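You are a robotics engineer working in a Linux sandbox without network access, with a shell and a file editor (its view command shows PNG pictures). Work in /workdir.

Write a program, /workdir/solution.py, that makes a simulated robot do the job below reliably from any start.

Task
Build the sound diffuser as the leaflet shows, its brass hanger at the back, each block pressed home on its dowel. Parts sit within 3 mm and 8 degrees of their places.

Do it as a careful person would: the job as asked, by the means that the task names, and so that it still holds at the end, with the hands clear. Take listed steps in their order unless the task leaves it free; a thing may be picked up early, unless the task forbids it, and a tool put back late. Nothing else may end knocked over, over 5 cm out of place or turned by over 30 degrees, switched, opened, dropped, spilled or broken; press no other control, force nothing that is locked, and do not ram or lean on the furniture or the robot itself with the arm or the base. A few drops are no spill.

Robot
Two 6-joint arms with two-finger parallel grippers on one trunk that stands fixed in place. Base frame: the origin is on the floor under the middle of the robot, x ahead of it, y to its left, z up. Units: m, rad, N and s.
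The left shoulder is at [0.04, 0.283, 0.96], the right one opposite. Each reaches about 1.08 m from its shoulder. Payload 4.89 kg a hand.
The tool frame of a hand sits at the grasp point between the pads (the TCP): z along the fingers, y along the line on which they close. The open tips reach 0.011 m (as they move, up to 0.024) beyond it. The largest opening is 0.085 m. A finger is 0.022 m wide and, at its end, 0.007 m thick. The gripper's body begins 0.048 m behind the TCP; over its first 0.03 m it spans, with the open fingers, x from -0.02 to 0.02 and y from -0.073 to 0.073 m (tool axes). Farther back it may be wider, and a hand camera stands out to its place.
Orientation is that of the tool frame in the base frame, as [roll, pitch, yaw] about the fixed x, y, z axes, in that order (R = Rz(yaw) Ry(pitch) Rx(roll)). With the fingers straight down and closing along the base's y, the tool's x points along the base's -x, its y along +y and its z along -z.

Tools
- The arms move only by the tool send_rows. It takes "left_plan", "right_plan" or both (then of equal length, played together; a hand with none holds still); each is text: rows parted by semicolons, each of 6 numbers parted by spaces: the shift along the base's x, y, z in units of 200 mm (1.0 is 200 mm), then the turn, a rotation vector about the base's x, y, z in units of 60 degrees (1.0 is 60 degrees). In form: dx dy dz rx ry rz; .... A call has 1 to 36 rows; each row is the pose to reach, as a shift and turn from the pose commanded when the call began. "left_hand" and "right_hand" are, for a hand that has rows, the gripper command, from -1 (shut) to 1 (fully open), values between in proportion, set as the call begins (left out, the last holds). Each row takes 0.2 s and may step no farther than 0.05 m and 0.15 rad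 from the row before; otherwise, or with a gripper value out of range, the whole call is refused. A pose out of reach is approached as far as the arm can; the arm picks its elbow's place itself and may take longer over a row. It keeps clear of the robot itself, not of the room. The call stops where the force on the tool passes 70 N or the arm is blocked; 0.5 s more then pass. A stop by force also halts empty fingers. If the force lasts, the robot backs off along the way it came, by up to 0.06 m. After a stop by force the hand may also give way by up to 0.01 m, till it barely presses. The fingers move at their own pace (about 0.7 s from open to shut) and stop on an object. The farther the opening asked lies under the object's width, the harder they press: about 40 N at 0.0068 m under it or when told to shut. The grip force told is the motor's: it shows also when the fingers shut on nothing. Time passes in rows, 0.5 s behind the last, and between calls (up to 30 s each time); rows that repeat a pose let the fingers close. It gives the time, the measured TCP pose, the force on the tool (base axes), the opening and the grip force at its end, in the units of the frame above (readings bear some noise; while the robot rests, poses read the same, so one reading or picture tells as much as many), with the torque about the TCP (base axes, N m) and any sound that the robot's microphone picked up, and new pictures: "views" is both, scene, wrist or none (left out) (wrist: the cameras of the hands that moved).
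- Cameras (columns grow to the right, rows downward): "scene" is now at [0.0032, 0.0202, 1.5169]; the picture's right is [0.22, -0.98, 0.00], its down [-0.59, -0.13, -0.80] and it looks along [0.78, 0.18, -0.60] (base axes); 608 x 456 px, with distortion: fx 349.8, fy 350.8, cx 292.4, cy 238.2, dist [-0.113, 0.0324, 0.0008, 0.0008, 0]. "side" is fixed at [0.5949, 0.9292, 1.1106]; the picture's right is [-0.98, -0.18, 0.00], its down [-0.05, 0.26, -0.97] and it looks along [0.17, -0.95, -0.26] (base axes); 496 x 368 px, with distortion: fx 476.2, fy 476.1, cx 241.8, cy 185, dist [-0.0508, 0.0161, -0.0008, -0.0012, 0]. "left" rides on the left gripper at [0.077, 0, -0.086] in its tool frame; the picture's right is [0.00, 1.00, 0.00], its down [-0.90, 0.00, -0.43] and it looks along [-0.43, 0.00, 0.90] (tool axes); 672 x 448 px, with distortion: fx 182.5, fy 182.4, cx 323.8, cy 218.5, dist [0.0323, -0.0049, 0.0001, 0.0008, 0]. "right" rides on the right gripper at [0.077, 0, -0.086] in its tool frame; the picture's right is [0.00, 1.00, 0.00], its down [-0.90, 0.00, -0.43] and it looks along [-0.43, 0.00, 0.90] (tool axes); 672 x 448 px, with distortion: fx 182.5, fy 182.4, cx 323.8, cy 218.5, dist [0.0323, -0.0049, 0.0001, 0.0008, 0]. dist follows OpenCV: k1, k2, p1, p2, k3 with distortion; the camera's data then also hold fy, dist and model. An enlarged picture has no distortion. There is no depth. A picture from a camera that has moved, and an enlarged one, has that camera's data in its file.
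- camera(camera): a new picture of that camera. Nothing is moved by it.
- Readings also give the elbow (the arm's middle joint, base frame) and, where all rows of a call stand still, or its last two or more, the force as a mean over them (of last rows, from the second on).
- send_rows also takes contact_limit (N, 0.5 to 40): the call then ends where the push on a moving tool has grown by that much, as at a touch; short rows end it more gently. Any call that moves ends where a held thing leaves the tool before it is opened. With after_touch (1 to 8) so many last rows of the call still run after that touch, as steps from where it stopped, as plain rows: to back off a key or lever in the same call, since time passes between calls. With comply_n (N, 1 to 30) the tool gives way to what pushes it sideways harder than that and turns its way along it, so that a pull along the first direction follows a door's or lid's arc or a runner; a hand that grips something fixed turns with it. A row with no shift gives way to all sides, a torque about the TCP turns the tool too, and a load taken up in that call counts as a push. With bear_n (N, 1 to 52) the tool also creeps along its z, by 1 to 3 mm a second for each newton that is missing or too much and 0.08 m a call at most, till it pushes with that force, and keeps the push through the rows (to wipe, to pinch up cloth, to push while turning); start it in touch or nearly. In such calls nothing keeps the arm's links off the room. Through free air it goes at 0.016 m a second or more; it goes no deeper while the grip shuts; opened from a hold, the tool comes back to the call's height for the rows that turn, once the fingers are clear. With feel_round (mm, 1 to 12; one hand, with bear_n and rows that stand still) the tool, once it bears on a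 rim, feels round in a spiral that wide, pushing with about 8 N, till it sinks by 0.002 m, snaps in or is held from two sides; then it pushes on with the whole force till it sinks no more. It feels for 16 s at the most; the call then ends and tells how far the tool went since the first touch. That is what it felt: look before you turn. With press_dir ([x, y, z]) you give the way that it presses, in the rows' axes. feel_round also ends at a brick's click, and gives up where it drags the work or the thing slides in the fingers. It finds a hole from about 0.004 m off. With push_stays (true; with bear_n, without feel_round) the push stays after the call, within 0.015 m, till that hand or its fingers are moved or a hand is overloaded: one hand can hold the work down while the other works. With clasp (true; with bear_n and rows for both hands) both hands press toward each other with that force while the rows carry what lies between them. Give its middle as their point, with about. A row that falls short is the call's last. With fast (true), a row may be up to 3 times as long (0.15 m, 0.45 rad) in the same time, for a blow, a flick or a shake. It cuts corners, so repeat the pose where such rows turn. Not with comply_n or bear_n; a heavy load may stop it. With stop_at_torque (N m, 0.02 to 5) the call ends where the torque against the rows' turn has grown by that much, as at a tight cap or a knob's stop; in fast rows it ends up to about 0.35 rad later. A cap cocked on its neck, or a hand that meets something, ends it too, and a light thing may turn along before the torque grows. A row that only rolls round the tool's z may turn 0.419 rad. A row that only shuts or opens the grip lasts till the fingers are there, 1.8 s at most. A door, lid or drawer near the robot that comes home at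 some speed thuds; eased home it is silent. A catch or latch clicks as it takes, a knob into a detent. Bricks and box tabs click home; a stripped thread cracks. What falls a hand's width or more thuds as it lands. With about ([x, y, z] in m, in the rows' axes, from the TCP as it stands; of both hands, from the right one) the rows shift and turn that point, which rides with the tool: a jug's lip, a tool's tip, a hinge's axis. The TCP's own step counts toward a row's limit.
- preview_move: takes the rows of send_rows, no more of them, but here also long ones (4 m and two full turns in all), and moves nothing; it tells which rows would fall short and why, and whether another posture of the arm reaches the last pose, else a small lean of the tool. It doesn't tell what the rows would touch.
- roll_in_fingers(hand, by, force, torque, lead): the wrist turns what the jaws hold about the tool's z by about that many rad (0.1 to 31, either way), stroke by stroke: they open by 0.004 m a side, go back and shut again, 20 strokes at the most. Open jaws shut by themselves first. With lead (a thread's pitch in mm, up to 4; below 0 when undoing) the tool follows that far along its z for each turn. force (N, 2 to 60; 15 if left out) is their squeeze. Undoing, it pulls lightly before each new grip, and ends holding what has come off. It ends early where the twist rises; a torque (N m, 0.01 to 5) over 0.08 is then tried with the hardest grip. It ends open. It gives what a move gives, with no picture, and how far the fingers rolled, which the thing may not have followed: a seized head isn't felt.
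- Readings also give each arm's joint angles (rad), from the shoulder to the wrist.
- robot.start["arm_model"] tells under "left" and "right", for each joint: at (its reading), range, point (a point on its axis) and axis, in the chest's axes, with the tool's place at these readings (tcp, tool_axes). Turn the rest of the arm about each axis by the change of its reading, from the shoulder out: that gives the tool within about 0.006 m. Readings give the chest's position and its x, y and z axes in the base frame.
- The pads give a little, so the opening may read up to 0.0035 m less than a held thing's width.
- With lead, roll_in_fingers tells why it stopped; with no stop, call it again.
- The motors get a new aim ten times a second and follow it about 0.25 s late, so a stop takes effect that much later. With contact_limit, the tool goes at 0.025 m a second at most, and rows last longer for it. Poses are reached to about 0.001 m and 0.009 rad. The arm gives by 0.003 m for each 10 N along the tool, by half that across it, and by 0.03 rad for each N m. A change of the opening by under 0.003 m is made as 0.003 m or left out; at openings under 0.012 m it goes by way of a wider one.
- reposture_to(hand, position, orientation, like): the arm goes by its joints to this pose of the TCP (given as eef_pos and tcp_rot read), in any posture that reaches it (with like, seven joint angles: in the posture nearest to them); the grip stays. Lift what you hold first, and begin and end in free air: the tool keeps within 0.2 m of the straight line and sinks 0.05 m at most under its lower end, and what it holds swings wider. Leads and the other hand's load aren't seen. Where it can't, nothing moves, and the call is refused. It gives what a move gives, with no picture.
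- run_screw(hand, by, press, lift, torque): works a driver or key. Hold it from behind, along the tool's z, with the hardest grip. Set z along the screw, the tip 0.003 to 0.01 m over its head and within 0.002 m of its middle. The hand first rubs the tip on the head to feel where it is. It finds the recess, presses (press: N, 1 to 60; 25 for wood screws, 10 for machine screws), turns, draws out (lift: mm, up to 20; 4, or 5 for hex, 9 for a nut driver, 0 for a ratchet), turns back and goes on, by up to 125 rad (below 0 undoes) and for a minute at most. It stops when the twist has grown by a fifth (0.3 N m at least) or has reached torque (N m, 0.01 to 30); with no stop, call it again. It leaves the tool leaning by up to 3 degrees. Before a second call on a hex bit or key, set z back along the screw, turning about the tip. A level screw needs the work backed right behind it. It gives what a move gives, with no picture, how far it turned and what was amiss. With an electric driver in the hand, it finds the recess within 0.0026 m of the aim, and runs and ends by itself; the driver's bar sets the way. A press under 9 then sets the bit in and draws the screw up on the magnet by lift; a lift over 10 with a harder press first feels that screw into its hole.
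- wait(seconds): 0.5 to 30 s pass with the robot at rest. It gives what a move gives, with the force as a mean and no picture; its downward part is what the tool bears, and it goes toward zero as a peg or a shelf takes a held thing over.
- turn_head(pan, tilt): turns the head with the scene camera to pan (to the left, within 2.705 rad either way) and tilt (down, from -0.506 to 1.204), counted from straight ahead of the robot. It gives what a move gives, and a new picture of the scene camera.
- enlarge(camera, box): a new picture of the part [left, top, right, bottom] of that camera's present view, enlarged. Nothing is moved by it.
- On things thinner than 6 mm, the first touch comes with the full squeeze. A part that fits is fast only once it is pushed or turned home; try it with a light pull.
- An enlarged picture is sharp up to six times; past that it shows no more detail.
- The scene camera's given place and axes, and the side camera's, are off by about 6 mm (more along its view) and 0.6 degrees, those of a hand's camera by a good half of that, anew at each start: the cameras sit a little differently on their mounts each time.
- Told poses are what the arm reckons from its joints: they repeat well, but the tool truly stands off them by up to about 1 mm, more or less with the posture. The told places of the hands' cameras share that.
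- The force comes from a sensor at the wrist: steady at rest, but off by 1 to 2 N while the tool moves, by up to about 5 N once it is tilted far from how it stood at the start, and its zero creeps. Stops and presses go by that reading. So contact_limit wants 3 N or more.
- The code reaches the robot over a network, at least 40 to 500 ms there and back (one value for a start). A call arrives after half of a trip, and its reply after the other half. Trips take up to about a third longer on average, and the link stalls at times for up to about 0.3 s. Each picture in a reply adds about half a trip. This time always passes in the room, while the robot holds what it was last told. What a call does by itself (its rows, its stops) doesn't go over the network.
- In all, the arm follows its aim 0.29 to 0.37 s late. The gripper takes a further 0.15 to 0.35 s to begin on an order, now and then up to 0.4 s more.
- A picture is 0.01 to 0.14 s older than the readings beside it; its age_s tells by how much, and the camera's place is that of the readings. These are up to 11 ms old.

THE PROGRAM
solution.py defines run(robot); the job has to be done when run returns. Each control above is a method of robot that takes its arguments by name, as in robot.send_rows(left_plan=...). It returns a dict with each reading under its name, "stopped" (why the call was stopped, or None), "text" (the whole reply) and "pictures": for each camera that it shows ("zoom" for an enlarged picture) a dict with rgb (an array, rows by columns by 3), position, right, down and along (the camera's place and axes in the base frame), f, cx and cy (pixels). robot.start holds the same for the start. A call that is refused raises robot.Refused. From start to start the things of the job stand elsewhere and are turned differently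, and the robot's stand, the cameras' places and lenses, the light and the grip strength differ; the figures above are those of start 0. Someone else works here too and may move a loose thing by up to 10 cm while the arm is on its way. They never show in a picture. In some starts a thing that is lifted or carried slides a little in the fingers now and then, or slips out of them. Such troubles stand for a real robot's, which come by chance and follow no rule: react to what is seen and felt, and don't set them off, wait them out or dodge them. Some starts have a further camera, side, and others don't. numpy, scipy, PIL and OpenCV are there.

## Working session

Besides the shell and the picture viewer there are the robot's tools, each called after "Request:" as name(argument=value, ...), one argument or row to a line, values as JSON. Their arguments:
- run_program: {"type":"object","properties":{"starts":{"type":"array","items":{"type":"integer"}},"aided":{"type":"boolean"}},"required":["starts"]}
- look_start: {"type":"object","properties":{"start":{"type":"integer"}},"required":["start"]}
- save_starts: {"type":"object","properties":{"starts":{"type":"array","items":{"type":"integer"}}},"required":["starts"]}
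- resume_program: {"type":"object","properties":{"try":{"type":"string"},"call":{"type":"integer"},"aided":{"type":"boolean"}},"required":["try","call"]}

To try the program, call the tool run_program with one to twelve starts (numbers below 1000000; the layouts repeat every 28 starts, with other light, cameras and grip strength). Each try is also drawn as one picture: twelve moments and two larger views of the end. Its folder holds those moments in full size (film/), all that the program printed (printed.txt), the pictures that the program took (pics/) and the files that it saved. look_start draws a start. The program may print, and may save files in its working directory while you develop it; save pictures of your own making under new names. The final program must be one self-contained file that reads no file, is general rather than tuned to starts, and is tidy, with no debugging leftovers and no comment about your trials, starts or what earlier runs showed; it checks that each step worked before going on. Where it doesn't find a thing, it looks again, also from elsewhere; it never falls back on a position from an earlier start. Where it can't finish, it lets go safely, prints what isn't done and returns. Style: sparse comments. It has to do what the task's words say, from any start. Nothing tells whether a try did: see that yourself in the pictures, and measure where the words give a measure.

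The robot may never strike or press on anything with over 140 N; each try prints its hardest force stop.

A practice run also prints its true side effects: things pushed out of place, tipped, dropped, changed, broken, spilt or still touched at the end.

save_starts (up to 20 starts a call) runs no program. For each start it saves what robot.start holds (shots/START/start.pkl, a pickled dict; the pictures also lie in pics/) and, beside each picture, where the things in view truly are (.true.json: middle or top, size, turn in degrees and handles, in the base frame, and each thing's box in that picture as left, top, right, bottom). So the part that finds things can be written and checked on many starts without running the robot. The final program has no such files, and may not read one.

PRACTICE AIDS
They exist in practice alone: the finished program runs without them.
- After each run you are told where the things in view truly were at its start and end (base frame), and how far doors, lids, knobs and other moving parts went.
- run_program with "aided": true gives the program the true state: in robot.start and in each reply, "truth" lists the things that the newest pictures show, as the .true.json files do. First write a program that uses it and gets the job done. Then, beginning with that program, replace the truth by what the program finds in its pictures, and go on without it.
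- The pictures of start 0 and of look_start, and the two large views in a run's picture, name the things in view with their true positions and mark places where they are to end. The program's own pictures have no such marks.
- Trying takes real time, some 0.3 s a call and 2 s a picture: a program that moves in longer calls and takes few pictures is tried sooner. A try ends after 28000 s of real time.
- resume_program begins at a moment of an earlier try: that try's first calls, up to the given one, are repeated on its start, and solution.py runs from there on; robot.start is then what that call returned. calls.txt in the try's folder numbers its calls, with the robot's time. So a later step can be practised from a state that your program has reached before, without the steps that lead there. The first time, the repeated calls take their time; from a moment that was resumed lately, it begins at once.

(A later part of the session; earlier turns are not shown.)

Request:
run_program(
  starts=[70,71,73,76,78,79,80,81,82,83],
)

```text
start 70: the program ran to its end; ended at 984 s after 401 calls; force stops 0; side effects: none; picture: runs/019_start70/film.png
truly, at the start (base frame, m): diffuser block middle [0.733, -0.12, 0.779], turned -86.0 degrees; diffuser block middle [0.934, -0.225, 0.773], turned -57.0 degrees; diffuser block middle [0.712, -0.039, 0.769], turned -147.0 degrees; diffuser block middle [0.802, -0.225, 0.789], turned -90.0 degrees; diffuser block middle [0.733, -0.19, 0.779], turned -91.0 degrees; diffuser block middle [0.802, -0.365, 0.789], turned -89.0 degrees; diffuser block middle [0.685, 0.268, 0.764], turned 116.0 degrees; diffuser block middle [0.882, 0.106, 0.773], turned -26.0 degrees; diffuser block middle [0.813, 0.11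, 0.773], turned 70.0 degrees; diffuser block middle [0.871, 0.195, 0.799], turned -93.0 degrees; diffuser block middle [0.663, 0.143, 0.76], turned 42.0 degrees; diffuser block middle [0.808, -0.311, 0.773], turned -173.0 degrees; diffuser block middle [0.685, -0.265, 0.769], turned 180.0 degrees; diffuser block middle [0.733, 0.16, 0.769], turned -87.0 degrees; diffuser block middle [0.785, 0.224, 0.773], turned 100.0 degrees; diffuser block middle [0.901, -0.294, 0.773], turned 37.0 degrees
truly, at the end (base frame, m): diffuser block middle [0.911, -0.05, 0.797], turned -90.0 degrees; diffuser block middle [0.871, -0.13, 0.817], turned 180.0 degrees; diffuser block middle [0.951, -0.13, 0.787], turned -90.0 degrees; diffuser block middle [0.951, -0.05, 0.807], turned 0.0 degrees; diffuser block middle [0.871, -0.09, 0.797], turned -91.0 degrees; diffuser block middle [0.911, -0.01, 0.807], turned -90.0 degrees; diffuser block middle [0.871, -0.01, 0.787], turned 89.0 degrees; diffuser block middle [0.831, -0.01, 0.817], turned 180.0 degrees; diffuser block middle [0.831, 0.03, 0.797], turned -180.0 degrees; diffuser block middle [0.951, 0.03, 0.817], turned 180.0 degrees; diffuser block middle [0.911, 0.03, 0.787], turned 0.0 degrees; diffuser block middle [0.911, -0.13, 0.807], turned 180.0 degrees; diffuser block middle [0.951, -0.01, 0.797], turned 180.0 degrees; diffuser block middle [0.831, -0.05, 0.787], turned -90.0 degrees; diffuser block middle [0.871, 0.03, 0.807], turned 180.0 degrees; diffuser block middle [0.951, -0.09, 0.817], turned -90.0 degrees
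a red block doesn't show where it was; looking again
a move was stopped (stopped in row 11 (right hand): the held thing left the tool; the commanded pose is now the measured one); looking again
a move was stopped (stopped in row 5 (left hand): the held thing left the tool; the commanded pose is now the measured one); looking again
a move was stopped (stopped in row 4 (left hand): the held thing left the tool; the commanded pose is now the measured one); looking again
Done: all blocks are pressed home.
clock 983.9 cpu 80.826635252

start 71: the program ran to its end; ended at 712 s after 322 calls; force stops 0; side effects: none; picture: runs/019_start71/film.png
truly, at the start (base frame, m): diffuser block middle [0.768, -0.061, 0.773], turned -86.0 degrees; diffuser block middle [0.89, -0.156, 0.773], turned -13.0 degrees; diffuser block middle [0.713, -0.006, 0.769], turned 78.0 degrees; diffuser block middle [0.794, -0.158, 0.773], turned -49.0 degrees; diffuser block middle [0.733, -0.14, 0.779], turned -91.0 degrees; diffuser block middle [0.802, -0.315, 0.789], turned -89.0 degrees; diffuser block middle [0.652, 0.227, 0.76], turned 163.0 degrees; diffuser block middle [0.871, 0.175, 0.799], turned -88.0 degrees; diffuser block middle [0.802, 0.175, 0.779], turned -87.0 degrees; diffuser block middle [0.871, 0.245, 0.799], turned -93.0 degrees; diffuser block middle [0.654, 0.146, 0.76], turned 156.0 degrees; diffuser block middle [0.834, -0.227, 0.773], turned -25.0 degrees; diffuser block middle [0.662, -0.19, 0.764], turned 117.0 degrees; diffuser block middle [0.739, 0.177, 0.769], turned 58.0 degrees; diffuser block middle [0.801, 0.256, 0.773], turned 174.0 degrees; diffuser block middle [0.904, -0.219, 0.773], turned -38.0 degrees
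truly, at the end (base frame, m): diffuser block middle [0.831, -0.081, 0.797], turned -180.0 degrees; diffuser block middle [0.831, 0.039, 0.817], turned -180.0 degrees; diffuser block middle [0.831, -0.001, 0.787], turned 90.0 degrees; diffuser block middle [0.871, 0.079, 0.807], turned -180.0 degrees; diffuser block middle [0.951, 0.039, 0.797], turned -90.0 degrees; diffuser block middle [0.911, -0.081, 0.807], turned -90.0 degrees; diffuser block middle [0.911, 0.079, 0.787], turned 90.0 degrees; diffuser block middle [0.951, 0.079, 0.817], turned -90.0 degrees; diffuser block middle [0.831, 0.079, 0.797], turned -90.0 degrees; diffuser block middle [0.871, -0.001, 0.817], turned -90.0 degrees; diffuser block middle [0.871, 0.039, 0.787], turned 90.0 degrees; diffuser block middle [0.831, -0.041, 0.807], turned -180.0 degrees; diffuser block middle [0.871, -0.041, 0.797], turned 180.0 degrees; diffuser block middle [0.951, -0.081, 0.787], turned 0.0 degrees; diffuser block middle [0.951, -0.001, 0.807], turned -180.0 degrees; diffuser block middle [0.951, -0.041, 0.817], turned 180.0 degrees
a move was stopped (stopped in row 6 (left hand): the held thing left the tool; the commanded pose is now the measured one); looking again
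the fingers didn't get hold of a natural block; looking again
Done: all blocks are pressed home.
clock 712.0 cpu 61.950176271

start 73: the program ran to its end; ended at 705 s after 255 calls; force stops 0; side effects: none; picture: runs/019_start73/film.png
truly, at the start (base frame, m): diffuser block middle [0.677, 0.034, 0.764], turned -149.0 degrees; diffuser block middle [0.897, -0.066, 0.773], turned 151.0 degrees; diffuser block middle [0.767, 0.135, 0.769], turned 16.0 degrees; diffuser block middle [0.802, -0.075, 0.789], turned -90.0 degrees; diffuser block middle [0.688, -0.033, 0.769], turned 180.0 degrees; diffuser block middle [0.802, -0.215, 0.789], turned -89.0 degrees; diffuser block middle [0.805, 0.509, 0.76], turned 35.0 degrees; diffuser block middle [0.871, 0.275, 0.799], turned -88.0 degrees; diffuser block middle [0.802, 0.275, 0.779], turned -87.0 degrees; diffuser block middle [0.871, 0.345, 0.799], turned -93.0 degrees; diffuser block middle [0.649, 0.244, 0.76], turned -20.0 degrees; diffuser block middle [0.802, -0.145, 0.789], turned -92.0 degrees; diffuser block middle [0.744, -0.124, 0.773], turned 161.0 degrees; diffuser block middle [0.726, 0.272, 0.769], turned -135.0 degrees; diffuser block middle [0.802, 0.345, 0.789], turned -91.0 degrees; diffuser block middle [0.862, -0.162, 0.773], turned 34.0 degrees
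truly, at the end (base frame, m): diffuser block middle [0.831, 0.02, 0.797], turned 180.0 degrees; diffuser block middle [0.871, 0.02, 0.817], turned 90.0 degrees; diffuser block middle [0.911, 0.18, 0.787], turned 0.0 degrees; diffuser block middle [0.951, 0.1, 0.807], turned -90.0 degrees; diffuser block middle [0.831, 0.18, 0.797], turned -180.0 degrees; diffuser block middle [0.871, 0.18, 0.807], turned 0.0 degrees; diffuser block middle [0.871, 0.14, 0.787], turned 0.0 degrees; diffuser block middle [0.951, 0.18, 0.817], turned -90.0 degrees; diffuser block middle [0.911, 0.1, 0.797], turned -90.0 degrees; diffuser block middle [0.951, 0.06, 0.817], turned -90.0 degrees; diffuser block middle [0.951, 0.02, 0.787], turned -89.0 degrees; diffuser block middle [0.911, 0.02, 0.807], turned -90.0 degrees; diffuser block middle [0.871, 0.06, 0.797], turned 180.0 degrees; diffuser block middle [0.911, 0.06, 0.787], turned -180.0 degrees; diffuser block middle [0.911, 0.14, 0.807], turned -90.0 degrees; diffuser block middle [0.831, 0.14, 0.817], turned 180.0 degrees
Done: all blocks are pressed home.
clock 705.2 cpu 49.718731447

start 76: the program ran to its end; ended at 602 s after 276 calls; force stops 0; side effects: none; picture: runs/019_start76/film.png
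truly, at the start (base frame, m): diffuser block middle [0.661, -0.015, 0.764], turned 132.0 degrees; diffuser block middle [0.871, -0.125, 0.799], turned -92.0 degrees; diffuser block middle [0.733, 0.05, 0.769], turned -90.0 degrees; diffuser block middle [0.802, -0.125, 0.789], turned -90.0 degrees; diffuser block middle [0.656, -0.145, 0.764], turned 73.0 degrees; diffuser block middle [0.802, -0.265, 0.789], turned -89.0 degrees; diffuser block middle [0.677, 0.355, 0.76], turned -80.0 degrees; diffuser block middle [0.871, 0.225, 0.799], turned -88.0 degrees; diffuser block middle [0.802, 0.225, 0.779], turned -87.0 degrees; diffuser block middle [0.871, 0.295, 0.799], turned -93.0 degrees; diffuser block middle [0.662, 0.172, 0.76], turned 101.0 degrees; diffuser block middle [0.802, -0.195, 0.789], turned -92.0 degrees; diffuser block middle [0.744, -0.172, 0.773], turned -87.0 degrees; diffuser block middle [0.703, 0.273, 0.767], turned -144.0 degrees; diffuser block middle [0.802, 0.295, 0.789], turned -91.0 degrees; diffuser block middle [0.907, -0.188, 0.773], turned 14.0 degrees
truly, at the end (base frame, m): diffuser block middle [0.871, 0.01, 0.797], turned 180.0 degrees; diffuser block middle [0.871, -0.03, 0.817], turned -90.0 degrees; diffuser block middle [0.951, -0.03, 0.787], turned -90.0 degrees; diffuser block middle [0.871, 0.13, 0.807], turned -90.0 degrees; diffuser block middle [0.951, 0.09, 0.797], turned 179.0 degrees; diffuser block middle [0.831, 0.01, 0.807], turned -90.0 degrees; diffuser block middle [0.911, 0.13, 0.787], turned 179.0 degrees; diffuser block middle [0.951, 0.13, 0.817], turned 0.0 degrees; diffuser block middle [0.911, 0.05, 0.797], turned -90.0 degrees; diffuser block middle [0.871, 0.05, 0.817], turned -90.0 degrees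; diffuser block middle [0.871, 0.09, 0.787], turned 90.0 degrees; diffuser block middle [0.951, 0.05, 0.807], turned -90.0 degrees; diffuser block middle [0.831, -0.03, 0.797], turned 180.0 degrees; diffuser block middle [0.831, 0.05, 0.787], turned -180.0 degrees; diffuser block middle [0.911, 0.09, 0.807], turned -90.0 degrees; diffuser block middle [0.951, 0.01, 0.817], turned 180.0 degrees
Done: all blocks are pressed home.
clock 601.5 cpu 51.420499035

start 78: the program ran to its end; ended at 788 s after 323 calls; force stops 0; side effects: none; picture: runs/019_start78/film.png
truly, at the start (base frame, m): diffuser block middle [0.783, -0.07, 0.779], turned -86.0 degrees; diffuser block middle [0.921, -0.175, 0.799], turned -92.0 degrees; diffuser block middle [0.783, 0.0, 0.769], turned -90.0 degrees; diffuser block middle [0.844, -0.157, 0.773], turned 136.0 degrees; diffuser block middle [0.708, -0.112, 0.764], turned -124.0 degrees; diffuser block middle [0.894, -0.314, 0.773], turned 18.0 degrees; diffuser block middle [0.712, 0.261, 0.76], turned -120.0 degrees; diffuser block middle [0.921, 0.175, 0.799], turned -88.0 degrees; diffuser block middle [0.852, 0.175, 0.779], turned -87.0 degrees; diffuser block middle [0.921, 0.233, 0.773], turned 148.0 degrees; diffuser block middle [0.715, 0.172, 0.76], turned -72.0 degrees; diffuser block middle [0.852, -0.245, 0.789], turned -92.0 degrees; diffuser block middle [0.718, -0.239, 0.764], turned 64.0 degrees; diffuser block middle [0.783, 0.21, 0.769], turned -87.0 degrees; diffuser block middle [0.852, 0.245, 0.789], turned -91.0 degrees; diffuser block middle [0.921, -0.245, 0.799], turned -93.0 degrees
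truly, at the end (base frame, m): diffuser block middle [0.921, -0.04, 0.797], turned -90.0 degrees; diffuser block middle [0.921, 0.0, 0.817], turned -90.0 degrees; diffuser block middle [0.961, 0.079, 0.787], turned -180.0 degrees; diffuser block middle [0.96, -0.081, 0.807], turned -179.0 degrees; diffuser block middle [1.001, 0.039, 0.797], turned 180.0 degrees; diffuser block middle [0.921, 0.08, 0.807], turned -179.0 degrees; diffuser block middle [0.961, -0.041, 0.787], turned -179.0 degrees; diffuser block middle [1.001, 0.079, 0.817], turned -90.0 degrees; diffuser block middle [0.961, -0.001, 0.797], turned -90.0 degrees; diffuser block middle [1.001, -0.041, 0.817], turned -180.0 degrees; diffuser block middle [1.0, -0.081, 0.787], turned -89.0 degrees; diffuser block middle [1.001, -0.001, 0.807], turned -179.0 degrees; diffuser block middle [0.881, 0.08, 0.797], turned -89.0 degrees; diffuser block middle [0.921, 0.04, 0.787], turned -90.0 degrees; diffuser block middle [0.961, 0.039, 0.807], turned 0.0 degrees; diffuser block middle [0.92, -0.08, 0.817], turned -180.0 degrees
a move was stopped (stopped in row 5 (right hand): the held thing left the tool; the commanded pose is now the measured one); looking again
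a move was stopped (stopped in row 11 (left hand): the held thing left the tool; the commanded pose is now the measured one); looking again
Done: all blocks are pressed home.
clock 787.8 cpu 65.208173851

start 79: the program ran to its end; ended at 767 s after 351 calls; force stops 0; side effects: none; picture: runs/019_start79/film.png
truly, at the start (base frame, m): diffuser block middle [0.689, -0.075, 0.769], turned -180.0 degrees; diffuser block middle [0.907, -0.153, 0.773], turned 165.0 degrees; diffuser block middle [0.733, 0.0, 0.769], turned -90.0 degrees; diffuser block middle [0.799, -0.152, 0.773], turned 157.0 degrees; diffuser block middle [0.697, -0.15, 0.77], turned -180.0 degrees; diffuser block middle [0.802, -0.315, 0.789], turned -89.0 degrees; diffuser block middle [0.672, 0.333, 0.76], turned 122.0 degrees; diffuser block middle [0.883, 0.167, 0.773], turned 145.0 degrees; diffuser block middle [0.802, 0.175, 0.779], turned -87.0 degrees; diffuser block middle [0.875, 0.23, 0.773], turned 134.0 degrees; diffuser block middle [0.729, 0.109, 0.769], turned -17.0 degrees; diffuser block middle [0.802, -0.245, 0.789], turned -92.0 degrees; diffuser block middle [0.733, -0.222, 0.773], turned -9.0 degrees; diffuser block middle [0.665, 0.181, 0.76], turned 101.0 degrees; diffuser block middle [0.802, 0.245, 0.789], turned -91.0 degrees; diffuser block middle [0.899, -0.293, 0.773], turned -36.0 degrees
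truly, at the end (base frame, m): diffuser block middle [0.951, 0.039, 0.797], turned -180.0 degrees; diffuser block middle [0.871, -0.001, 0.817], turned -90.0 degrees; diffuser block middle [0.95, -0.081, 0.787], turned -91.0 degrees; diffuser block middle [0.831, -0.041, 0.807], turned 179.0 degrees; diffuser block middle [0.871, -0.041, 0.797], turned 180.0 degrees; diffuser block middle [0.91, -0.081, 0.807], turned -90.0 degrees; diffuser block middle [0.831, -0.001, 0.787], turned 90.0 degrees; diffuser block middle [0.87, -0.081, 0.817], turned -180.0 degrees; diffuser block middle [0.911, -0.001, 0.797], turned -90.0 degrees; diffuser block middle [0.951, -0.041, 0.817], turned -180.0 degrees; diffuser block middle [0.871, 0.039, 0.787], turned 0.0 degrees; diffuser block middle [0.951, -0.001, 0.807], turned 180.0 degrees; diffuser block middle [0.83, -0.081, 0.797], turned 90.0 degrees; diffuser block middle [0.911, 0.079, 0.787], turned 0.0 degrees; diffuser block middle [0.911, 0.039, 0.807], turned -90.0 degrees; diffuser block middle [0.831, 0.039, 0.817], turned 180.0 degrees
a red block doesn't show where it was; looking again
a move was stopped (stopped in row 5 (right hand): the held thing left the tool; the commanded pose is now the measured one); looking again
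a move was stopped (stopped in row 10 (right hand): the held thing left the tool; the commanded pose is now the measured one); looking again
Done: all blocks are pressed home.
clock 766.7 cpu 75.469940502

start 80: the program ran to its end; ended at 705 s after 282 calls; force stops 0; side effects: none; picture: runs/019_start80/film.png
truly, at the start (base frame, m): diffuser block middle [0.669, -0.045, 0.764], turned 139.0 degrees; diffuser block middle [0.903, -0.098, 0.773], turned -13.0 degrees; diffuser block middle [0.754, 0.025, 0.769], turned 65.0 degrees; diffuser block middle [0.814, -0.1, 0.773], turned -176.0 degrees; diffuser block middle [0.7, -0.14, 0.771], turned 180.0 degrees; diffuser block middle [0.802, -0.265, 0.789], turned -89.0 degrees; diffuser block middle [0.695, 0.353, 0.765], turned -3.0 degrees; diffuser block middle [0.871, 0.225, 0.799], turned -88.0 degrees; diffuser block middle [0.791, 0.197, 0.773], turned 172.0 degrees; diffuser block middle [0.871, 0.295, 0.799], turned -93.0 degrees; diffuser block middle [0.733, 0.19, 0.769], turned -90.0 degrees; diffuser block middle [0.802, -0.195, 0.789], turned -92.0 degrees; diffuser block middle [0.658, -0.207, 0.764], turned 109.0 degrees; diffuser block middle [0.654, 0.255, 0.76], turned 16.0 degrees; diffuser block middle [0.788, 0.262, 0.773], turned -88.0 degrees; diffuser block middle [0.916, -0.236, 0.773], turned -157.0 degrees
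truly, at the end (base frame, m): diffuser block middle [0.911, 0.049, 0.797], turned -180.0 degrees; diffuser block middle [0.951, 0.009, 0.817], turned 180.0 degrees; diffuser block middle [0.951, -0.031, 0.787], turned 90.0 degrees; diffuser block middle [0.911, 0.089, 0.807], turned -180.0 degrees; diffuser block middle [0.871, 0.009, 0.797], turned 180.0 degrees; diffuser block middle [0.871, 0.129, 0.807], turned -90.0 degrees; diffuser block middle [0.911, 0.009, 0.787], turned -90.0 degrees; diffuser block middle [0.831, 0.089, 0.817], turned -90.0 degrees; diffuser block middle [0.831, -0.031, 0.797], turned 180.0 degrees; diffuser block middle [0.951, 0.129, 0.817], turned -90.0 degrees; diffuser block middle [0.871, 0.089, 0.787], turned -90.0 degrees; diffuser block middle [0.911, -0.031, 0.807], turned -90.0 degrees; diffuser block middle [0.831, 0.129, 0.797], turned 180.0 degrees; diffuser block middle [0.831, 0.049, 0.787], turned 0.0 degrees; diffuser block middle [0.951, 0.049, 0.807], turned 180.0 degrees; diffuser block middle [0.871, -0.031, 0.817], turned 179.0 degrees
a teal block doesn't show where it was; looking again
Done: all blocks are pressed home.
clock 705.0 cpu 55.898520339

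start 81: the program ran to its end; ended at 802 s after 339 calls; force stops 0; side effects: none; picture: runs/019_start81/film.png
truly, at the start (base frame, m): diffuser block middle [0.662, 0.047, 0.764], turned -88.0 degrees; diffuser block middle [0.895, -0.015, 0.773], turned 24.0 degrees; diffuser block middle [0.713, 0.139, 0.769], turned -89.0 degrees; diffuser block middle [0.802, -0.025, 0.789], turned -90.0 degrees; diffuser block middle [0.703, -0.018, 0.772], turned 180.0 degrees; diffuser block middle [0.79, -0.161, 0.773], turned 102.0 degrees; diffuser block middle [0.66, 0.406, 0.76], turned 78.0 degrees; diffuser block middle [0.871, 0.325, 0.799], turned -88.0 degrees; diffuser block middle [0.802, 0.325, 0.779], turned -87.0 degrees; diffuser block middle [0.871, 0.395, 0.799], turned -93.0 degrees; diffuser block middle [0.664, 0.244, 0.76], turned 38.0 degrees; diffuser block middle [0.802, -0.095, 0.789], turned -92.0 degrees; diffuser block middle [0.662, -0.139, 0.764], turned 180.0 degrees; diffuser block middle [0.733, 0.36, 0.769], turned -87.0 degrees; diffuser block middle [0.802, 0.395, 0.789], turned -91.0 degrees; diffuser block middle [0.918, -0.11, 0.773], turned 45.0 degrees
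truly, at the end (base frame, m): diffuser block middle [0.83, 0.229, 0.797], turned -180.0 degrees; diffuser block middle [0.83, 0.189, 0.817], turned -180.0 degrees; diffuser block middle [0.91, 0.229, 0.787], turned -90.0 degrees; diffuser block middle [0.831, 0.109, 0.807], turned -90.0 degrees; diffuser block middle [0.831, 0.069, 0.797], turned -180.0 degrees; diffuser block middle [0.911, 0.069, 0.807], turned -180.0 degrees; diffuser block middle [0.911, 0.109, 0.787], turned 1.0 degrees; diffuser block middle [0.871, 0.149, 0.817], turned -90.0 degrees; diffuser block middle [0.911, 0.149, 0.797], turned 90.0 degrees; diffuser block middle [0.951, 0.109, 0.817], turned -90.0 degrees; diffuser block middle [0.831, 0.149, 0.787], turned 0.0 degrees; diffuser block middle [0.951, 0.149, 0.807], turned 0.0 degrees; diffuser block middle [0.871, 0.109, 0.797], turned -180.0 degrees; diffuser block middle [0.87, 0.189, 0.787], turned -90.0 degrees; diffuser block middle [0.87, 0.229, 0.807], turned 0.0 degrees; diffuser block middle [0.871, 0.069, 0.817], turned -179.0 degrees
a natural block doesn't show where it was; looking again
a move was stopped (stopped in row 7 (left hand): the held thing left the tool; the commanded pose is now the measured one); looking again
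a move was stopped (stopped in row 6 (right hand): the held thing left the tool; the commanded pose is now the measured one); looking again
Done: all blocks are pressed home.
clock 801.9 cpu 70.846708778

start 82: the program ran to its end; ended at 808 s after 347 calls; force stops 0; side effects: none; picture: runs/019_start82/film.png
truly, at the start (base frame, m): diffuser block middle [0.657, 0.023, 0.764], turned -150.0 degrees; diffuser block middle [0.879, -0.057, 0.773], turned 137.0 degrees; diffuser block middle [0.733, 0.1, 0.769], turned -90.0 degrees; diffuser block middle [0.802, -0.075, 0.789], turned -90.0 degrees; diffuser block middle [0.742, 0.017, 0.773], turned 143.0 degrees; diffuser block middle [0.812, -0.197, 0.773], turned 6.0 degrees; diffuser block middle [0.733, 0.413, 0.769], turned 86.0 degrees; diffuser block middle [0.871, 0.275, 0.799], turned -88.0 degrees; diffuser block middle [0.78, 0.274, 0.773], turned -151.0 degrees; diffuser block middle [0.874, 0.357, 0.773], turned 12.0 degrees; diffuser block middle [0.651, 0.183, 0.76], turned 103.0 degrees; diffuser block middle [0.802, -0.145, 0.789], turned -92.0 degrees; diffuser block middle [0.726, -0.098, 0.773], turned -170.0 degrees; diffuser block middle [0.698, 0.325, 0.766], turned -80.0 degrees; diffuser block middle [0.801, 0.365, 0.773], turned 55.0 degrees; diffuser block middle [0.9, -0.157, 0.773], turned -123.0 degrees
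truly, at the end (base frame, m): diffuser block middle [0.831, 0.02, 0.797], turned 180.0 degrees; diffuser block middle [0.871, 0.02, 0.817], turned -180.0 degrees; diffuser block middle [0.91, 0.18, 0.787], turned -89.0 degrees; diffuser block middle [0.95, 0.1, 0.807], turned -90.0 degrees; diffuser block middle [0.83, 0.18, 0.797], turned -180.0 degrees; diffuser block middle [0.83, 0.06, 0.807], turned -180.0 degrees; diffuser block middle [0.87, 0.14, 0.787], turned 90.0 degrees; diffuser block middle [0.95, 0.18, 0.817], turned 0.0 degrees; diffuser block middle [0.95, 0.14, 0.797], turned 90.0 degrees; diffuser block middle [0.83, 0.14, 0.817], turned -180.0 degrees; diffuser block middle [0.91, 0.06, 0.787], turned 90.0 degrees; diffuser block middle [0.911, 0.02, 0.807], turned -90.0 degrees; diffuser block middle [0.91, 0.1, 0.797], turned -180.0 degrees; diffuser block middle [0.83, 0.1, 0.787], turned -90.0 degrees; diffuser block middle [0.91, 0.14, 0.807], turned -180.0 degrees; diffuser block middle [0.95, 0.06, 0.817], turned 90.0 degrees
a natural block doesn't show where it was; looking again
a move was stopped (stopped in row 7 (right hand): the held thing left the tool; the commanded pose is now the measured one); looking again
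a move was stopped (stopped in row 6 (right hand): the held thing left the tool; the commanded pose is now the measured one); looking again
Done: all blocks are pressed home.
clock 807.6 cpu 69.571850793

start 83: the program ran to its end; ended at 638 s after 270 calls; force stops 0; side effects: none; picture: runs/019_start83/film.png
truly, at the start (base frame, m): diffuser block middle [0.733, -0.07, 0.779], turned -86.0 degrees; diffuser block middle [0.922, -0.168, 0.773], turned -81.0 degrees; diffuser block middle [0.723, 0.006, 0.769], turned 1.0 degrees; diffuser block middle [0.759, -0.126, 0.773], turned -95.0 degrees; diffuser block middle [0.667, -0.109, 0.764], turned 77.0 degrees; diffuser block middle [0.844, -0.313, 0.773], turned -24.0 degrees; diffuser block middle [0.652, 0.32, 0.76], turned -63.0 degrees; diffuser block middle [0.889, 0.155, 0.773], turned -36.0 degrees; diffuser block middle [0.817, 0.146, 0.773], turned -158.0 degrees; diffuser block middle [0.871, 0.245, 0.799], turned -93.0 degrees; diffuser block middle [0.656, 0.141, 0.76], turned 164.0 degrees; diffuser block middle [0.802, -0.245, 0.789], turned -92.0 degrees; diffuser block middle [0.733, -0.21, 0.779], turned -93.0 degrees; diffuser block middle [0.742, 0.166, 0.769], turned 71.0 degrees; diffuser block middle [0.802, 0.245, 0.789], turned -91.0 degrees; diffuser block middle [0.871, -0.245, 0.799], turned -93.0 degrees
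truly, at the end (base frame, m): diffuser block middle [0.91, -0.001, 0.797], turned 0.0 degrees; diffuser block middle [0.87, -0.081, 0.817], turned 180.0 degrees; diffuser block middle [0.95, -0.081, 0.787], turned 90.0 degrees; diffuser block middle [0.91, 0.039, 0.807], turned 180.0 degrees; diffuser block middle [0.87, -0.041, 0.797], turned 180.0 degrees; diffuser block middle [0.83, -0.041, 0.807], turned 180.0 degrees; diffuser block middle [0.91, 0.079, 0.787], turned -90.0 degrees; diffuser block middle [0.83, 0.039, 0.817], turned 180.0 degrees; diffuser block middle [0.83, 0.079, 0.797], turned 180.0 degrees; diffuser block middle [0.95, 0.079, 0.817], turned -90.0 degrees; diffuser block middle [0.83, -0.001, 0.787], turned 90.0 degrees; diffuser block middle [0.91, -0.081, 0.807], turned 0.0 degrees; diffuser block middle [0.83, -0.081, 0.797], turned -90.0 degrees; diffuser block middle [0.87, 0.039, 0.787], turned 0.0 degrees; diffuser block middle [0.87, 0.079, 0.807], turned -90.0 degrees; diffuser block middle [0.87, -0.001, 0.817], turned -90.0 degrees
Done: all blocks are pressed home.
clock 638.0 cpu 48.44225197
```

```bash
cd /workdir && cp solution.py exp/good_019.py && rm -rf parts_019 && cp -r parts parts_019 && ./sum.sh 019
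```

```text
== /workdir/runs/019_start70
  #25   44 known [0 0 0 0] [5 5 5 5]
a red block doesn't show where it was; looking again
  #71  163 known [0 0 0 0] [5 5 5 5]
    #79 188.3 4 {'contact_limit': 12} left p[0.9023, -0.0903, 0.8157] F[0.5, 1.3, 1.4] o0.0381 STOP4 
    #93 219.9 4 {'contact_limit': 12} left p[0.87, -0.0101, 0.8196] F[0.1, 1.0, -0.2] o0.0381 STOP4 
    #97 227.0 4 {'contact_limit': 12} left p[0.8706, -0.01, 0.8203] F[-1.0, 0.9, 1.3] o0.0381 STOP4 
    #111 256.5 4 {'contact_limit': 12} left p[0.8309, -0.0503, 0.8207] F[0.2, 1.4, 0.4] o0.0381 STOP4 
    #115 263.7 4 {'contact_limit': 12} left p[0.8311, -0.0501, 0.8209] F[0.0, 0.8, 0.1] o0.0381 STOP4 
  #130  302 slid 0.597 [ 0.0033 -0.0023 -0.0017] [-0.0008 -0.0155  0.0005]
    #131 308.2 4 {'contact_limit': 12} right p[0.9401, -0.0129, 0.8356] F[0.8, 2.7, -0.2] o0.0381 STOP4 
  #134  310 slid 0.6688 [-0.0006 -0.0024  0.0002] [-0.0005  0.0265  0.0004]
    #135 317.2 4 {'contact_limit': 12} right p[0.9407, -0.0131, 0.8358] F[0.5, 2.7, -0.5] o0.0381 STOP4 
    #183 435.1 11 {} left p[0.8211, 0.0306, 0.8214] F[1.3, 2.1, 2.0] o0.0477 right p[0.7355, -0.1616, 0.8321] F[0.2, -0.1, 0.0] o0.0051 stopped in row 11 (right hand): the held thing left the tool; the commande
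a move was stopped (stopped in row 11 (right hand): the held thing left the tool; the commanded pose is now the measured one); looking again
  #203  475 known [0 0 0 0] [5 5 5 5]
    #255 620.0 24 {} left p[0.7382, 0.1935, 0.881] F[-1.8, 0.3, -1.1] o0.0 right p[0.871, -0.1562, 1.0501] F[1.1, -1.2, -1.3] o0.0477 stopped in row 5 (left hand): the held thing left the tool; the commanded po
a move was stopped (stopped in row 5 (left hand): the held thing left the tool; the commanded pose is now the measured one); looking again
  #275  657 known [0 0 0 0] [5 5 5 5]
    #280 674.1 24 {} left p[0.739, 0.2089, 0.8765] F[-1.8, 1.0, -1.1] o0.0 right p[0.8706, -0.2196, 0.9096] F[1.3, -1.2, -1.5] o0.0477 stopped in row 4 (left hand): the held thing left the tool; the commanded p
a move was stopped (stopped in row 4 (left hand): the held thing left the tool; the commanded pose is now the measured one); looking again
  #300  710 known [0 0 0 0] [5 5 5 5]
  #357  864 slid 0.689 [ 0.0031 -0.0003  0.0005] [0.0005 0.0669 0.0007]
Done: all blocks are pressed home.
clock 983.9 cpu 80.826635252
moves 29 regrasps 6 pick edges [-0.0218, 0.6338, 0.6485] colour [0.0, 0.618, 0.8] held [0.5167, 0.5892, 0.6004, 0.6556]
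== /workdir/runs/019_start71
  #25   35 known [0 0 0 0] [5 5 5 5]
    #66 141.3 10 {} left p[0.7716, 0.0014, 0.8634] F[-0.6, 0.3, -0.3] o0.0 right p[0.9466, -0.183, 0.933] F[0.4, 0.0, 0.3] o0.048 stopped in row 6 (left hand): the held thing left the tool; the commanded pose i
a move was stopped (stopped in row 6 (left hand): the held thing left the tool; the commanded pose is now the measured one); looking again
  #86  170 known [0 0 0 0] [5 5 5 5]
the fingers didn't get hold of a natural block; looking again
  #142  277 known [0 0 0 0] [5 5 5 5]
  #260  560 slid 0.64 [ 0.0006  0.0001 -0.0015] [ 0.0002 -0.0147 -0.0001]
Done: all blocks are pressed home.
clock 712.0 cpu 61.950176271
moves 26 regrasps 4 pick edges [0.6869, 0.6938, 0.6958] colour [0.6627, 0.8, 0.8] held [0.6356, 0.6854, 0.7097, 0.727]
== /workdir/runs/019_start73
  #25   49 known [0 0 0 0] [5 5 5 5]
  #89  229 slid 0.6568 [ 0.0024 -0.0009 -0.    ] [0.0003 0.0015 0.0002]
  #99  254 slid 0.6477 [ 0.0007 -0.0006 -0.0009] [-0.0011 -0.0015  0.0004]
Done: all blocks are pressed home.
clock 705.2 cpu 49.718731447
moves 23 regrasps 3 pick edges [0.6406, 0.6847, 0.6934] colour [0.8, 0.8, 0.8] held [0.4621, 0.6475, 0.6569, 0.6716]
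== /workdir/runs/019_start76
  #25   34 known [0 0 0 0] [5 5 5 5]
  #198  422 slid 0.6998 [-0.003  -0.0005 -0.0028] [-0.0009  0.0024 -0.0004]
Done: all blocks are pressed home.
clock 601.5 cpu 51.420499035
moves 24 regrasps 4 pick edges [0.5388, 0.6338, 0.6631] colour [0.7788, 0.8, 0.8] held [0.0614, 0.6893, 0.7019, 0.7131]
== /workdir/runs/019_start78
  #25   40 known [0 0 0 0] [5 5 5 5]
  #67  149 slid 0.7928 [0.0028 0.0009 0.0107] [-0.0002 -0.1233  0.0004]
    #104 238.4 22 {} left p[0.9705, 0.1811, 1.042] F[0.2, 0.0, -0.1] o0.0479 right p[0.7337, -0.2087, 0.8954] F[-0.2, 0.0, 2.2] o0.0059 stopped in row 5 (right hand): the held thing left the tool; the commanded
a move was stopped (stopped in row 5 (right hand): the held thing left the tool; the commanded pose is now the measured one); looking again
  #124  270 known [0 0 0 0] [5 5 5 5]
    #179 420.4 5 {'contact_limit': 12} right p[0.9917, -0.0005, 0.8611] F[1.5, 0.3, -0.2] o0.0381 STOP5 
  #235  568 slid 0.709 [ 0.0032 -0.0004 -0.0028] [ 0.0007  0.0111 -0.0002]
    #285 700.6 20 {} left p[0.8792, 0.0771, 0.9452] F[-1.0, -0.1, -0.6] o0.0 right p[0.8282, -0.371, 1.0145] F[0.0, -0.2, 0.7] o0.0479 stopped in row 11 (left hand): the held thing left the tool; the commanded 
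a move was stopped (stopped in row 11 (left hand): the held thing left the tool; the commanded pose is now the measured one); looking again
  #305  732 known [0 0 0 0] [5 5 5 5]
  #319  770 slid 0.6464 [ 0.0017 -0.0007 -0.001 ] [ 0.0002  0.0037 -0.0002]
Done: all blocks are pressed home.
clock 787.8 cpu 65.208173851
moves 27 regrasps 5 pick edges [0.4698, 0.6364, 0.6512] colour [0.67, 0.8, 0.8] held [0.2997, 0.6111, 0.6462, 0.6611]
== /workdir/runs/019_start79
  #25   35 known [0 0 0 0] [5 5 5 5]
a red block doesn't show where it was; looking again
  #51   94 known [0 0 0 0] [5 5 5 5]
    #106 212.3 17 {} left p[0.962, 0.2202, 1.0223] F[-0.6, -1.8, -1.4] o0.048 right p[0.7209, -0.1455, 0.8858] F[-0.6, 0.8, 2.1] o0.012 stopped in row 5 (right hand): the held thing left the tool; the commanded
a move was stopped (stopped in row 5 (right hand): the held thing left the tool; the commanded pose is now the measured one); looking again
  #126  240 known [0 0 0 0] [5 5 5 5]
    #174 351.9 21 {} left p[0.8298, 0.1442, 0.9305] F[-1.4, -0.7, 0.3] o0.0476 right p[0.7908, -0.1932, 0.9336] F[-0.4, -0.5, -0.4] o0.0 stopped in row 10 (right hand): the held thing left the tool; the command
a move was stopped (stopped in row 10 (right hand): the held thing left the tool; the commanded pose is now the measured one); looking again
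  #194  380 known [0 0 0 0] [5 5 5 5]
    #304 652.3 6 {'contact_limit': 12} left p[0.9422, -0.0426, 0.901] F[-0.7, -1.1, -2.3] o0.038 STOP6 
Done: all blocks are pressed home.
clock 766.7 cpu 75.469940502
moves 27 regrasps 4 pick edges [0.0396, 0.6593, 0.7023] colour [0.2222, 0.8, 0.8] held [0.6619, 0.6756, 0.6784, 0.6807]
== /workdir/runs/019_start80
  #25   40 known [0 0 0 0] [5 5 5 5]
a teal block doesn't show where it was; looking again
  #148  341 known [0 0 0 0] [5 5 5 5]
Done: all blocks are pressed home.
clock 705.0 cpu 55.898520339
moves 25 regrasps 5 pick edges [0.0131, 0.6209, 0.6274] colour [0.1667, 0.7778, 0.8] held [0.6707, 0.7139, 0.7192, 0.7334]
== /workdir/runs/019_start81
  #25   41 known [0 0 0 0] [5 5 5 5]
a natural block doesn't show where it was; looking again
  #106  225 known [0 0 0 0] [5 5 5 5]
  #113  252 slid 0.656 [0.0015 0.0008 0.0034] [-0.0006 -0.0628 -0.0002]
  #116  256 slid 0.6036 [ 0.0012  0.0006 -0.0012] [-0.0004 -0.008  -0.0003]
    #125 279.5 12 {} left p[0.8463, 0.2768, 0.9365] F[0.1, -0.1, -0.4] o0.0 right p[0.9102, -0.0747, 0.9297] F[2.4, -1.0, 0.5] o0.0485 stopped in row 7 (left hand): the held thing left the tool; the commanded p
a move was stopped (stopped in row 7 (left hand): the held thing left the tool; the commanded pose is now the measured one); looking again
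  #145  317 known [0 0 0 0] [5 5 5 5]
  #173  396 slid 0.4189 [-0.0053  0.0011  0.0128] [ 0.     -0.0108 -0.0003]
  #173  396 slid 0.6624 [-0.0077  0.0003  0.0153] [ 0.0002 -0.1596 -0.0005]
    #289 680.6 23 {} left p[0.8704, 0.3212, 0.9616] F[1.8, 0.0, 0.0] o0.048 right p[0.7406, -0.093, 0.859] F[-0.5, 1.1, 1.2] o0.0 stopped in row 6 (right hand): the held thing left the tool; the commanded pose 
a move was stopped (stopped in row 6 (right hand): the held thing left the tool; the commanded pose is now the measured one); looking again
  #309  717 known [0 0 0 0] [5 5 5 5]
Done: all blocks are pressed home.
clock 801.9 cpu 70.846708778
moves 25 regrasps 2 pick edges [-0.0507, 0.638, 0.6444] colour [0.6, 0.8, 0.8] held [0.2042, 0.2651, 0.5997, 0.681]
== /workdir/runs/019_start82
  #25   38 known [0 0 0 0] [5 5 5 5]
a natural block doesn't show where it was; looking again
  #102  208 known [0 0 0 0] [5 5 5 5]
    #130 289.4 5 {'contact_limit': 12} right p[0.8622, 0.06, 0.8347] F[-2.2, 1.4, 0.9] o0.0379 STOP5 
    #242 569.0 28 {} left p[0.9614, 0.2402, 1.0816] F[1.5, -4.0, 0.7] o0.048 right p[0.8748, -0.1982, 0.9243] F[-1.8, -0.5, 1.3] o0.0 stopped in row 7 (right hand): the held thing left the tool; the commanded p
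a move was stopped (stopped in row 7 (right hand): the held thing left the tool; the commanded pose is now the measured one); looking again
  #262  602 known [0 0 0 0] [5 5 5 5]
  #281  654 slid 0.7297 [0.0005 0.0003 0.0085] [ 0.0007 -0.0122 -0.    ]
    #299 696.0 23 {} left p[0.8704, 0.2697, 0.9196] F[2.7, -2.4, -0.9] o0.048 right p[0.7405, -0.1412, 0.8575] F[0.0, 2.7, -1.8] o0.0 stopped in row 6 (right hand): the held thing left the tool; the commanded p
a move was stopped (stopped in row 6 (right hand): the held thing left the tool; the commanded pose is now the measured one); looking again
  #319  730 known [0 0 0 0] [5 5 5 5]
Done: all blocks are pressed home.
clock 807.6 cpu 69.571850793
moves 28 regrasps 5 pick edges [0.0664, 0.6575, 0.6594] colour [0.6667, 0.8, 0.8] held [0.3518, 0.6574, 0.6924, 0.7097]
== /workdir/runs/019_start83
  #25   38 known [0 0 0 0] [5 5 5 5]
    #221 515.7 6 {'contact_limit': 12} left p[0.9394, -0.0425, 0.8953] F[-0.2, -0.7, -1.1] o0.0382 STOP6 
    #225 523.1 6 {'contact_limit': 12} left p[0.9404, -0.0421, 0.8954] F[1.1, -0.6, 0.9] o0.0382 STOP6 
  #248  576 slid 0.632 [ 0.0012 -0.0001  0.001 ] [-0.0006  0.0002  0.0003]
Done: all blocks are pressed home.
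clock 638.0 cpu 48.44225197
moves 22 regrasps 2 pick edges [0.6927, 0.6938, 0.7243] colour [0.7177, 0.729, 0.8] held [0.6305, 0.6584, 0.69, 0.6916]
```

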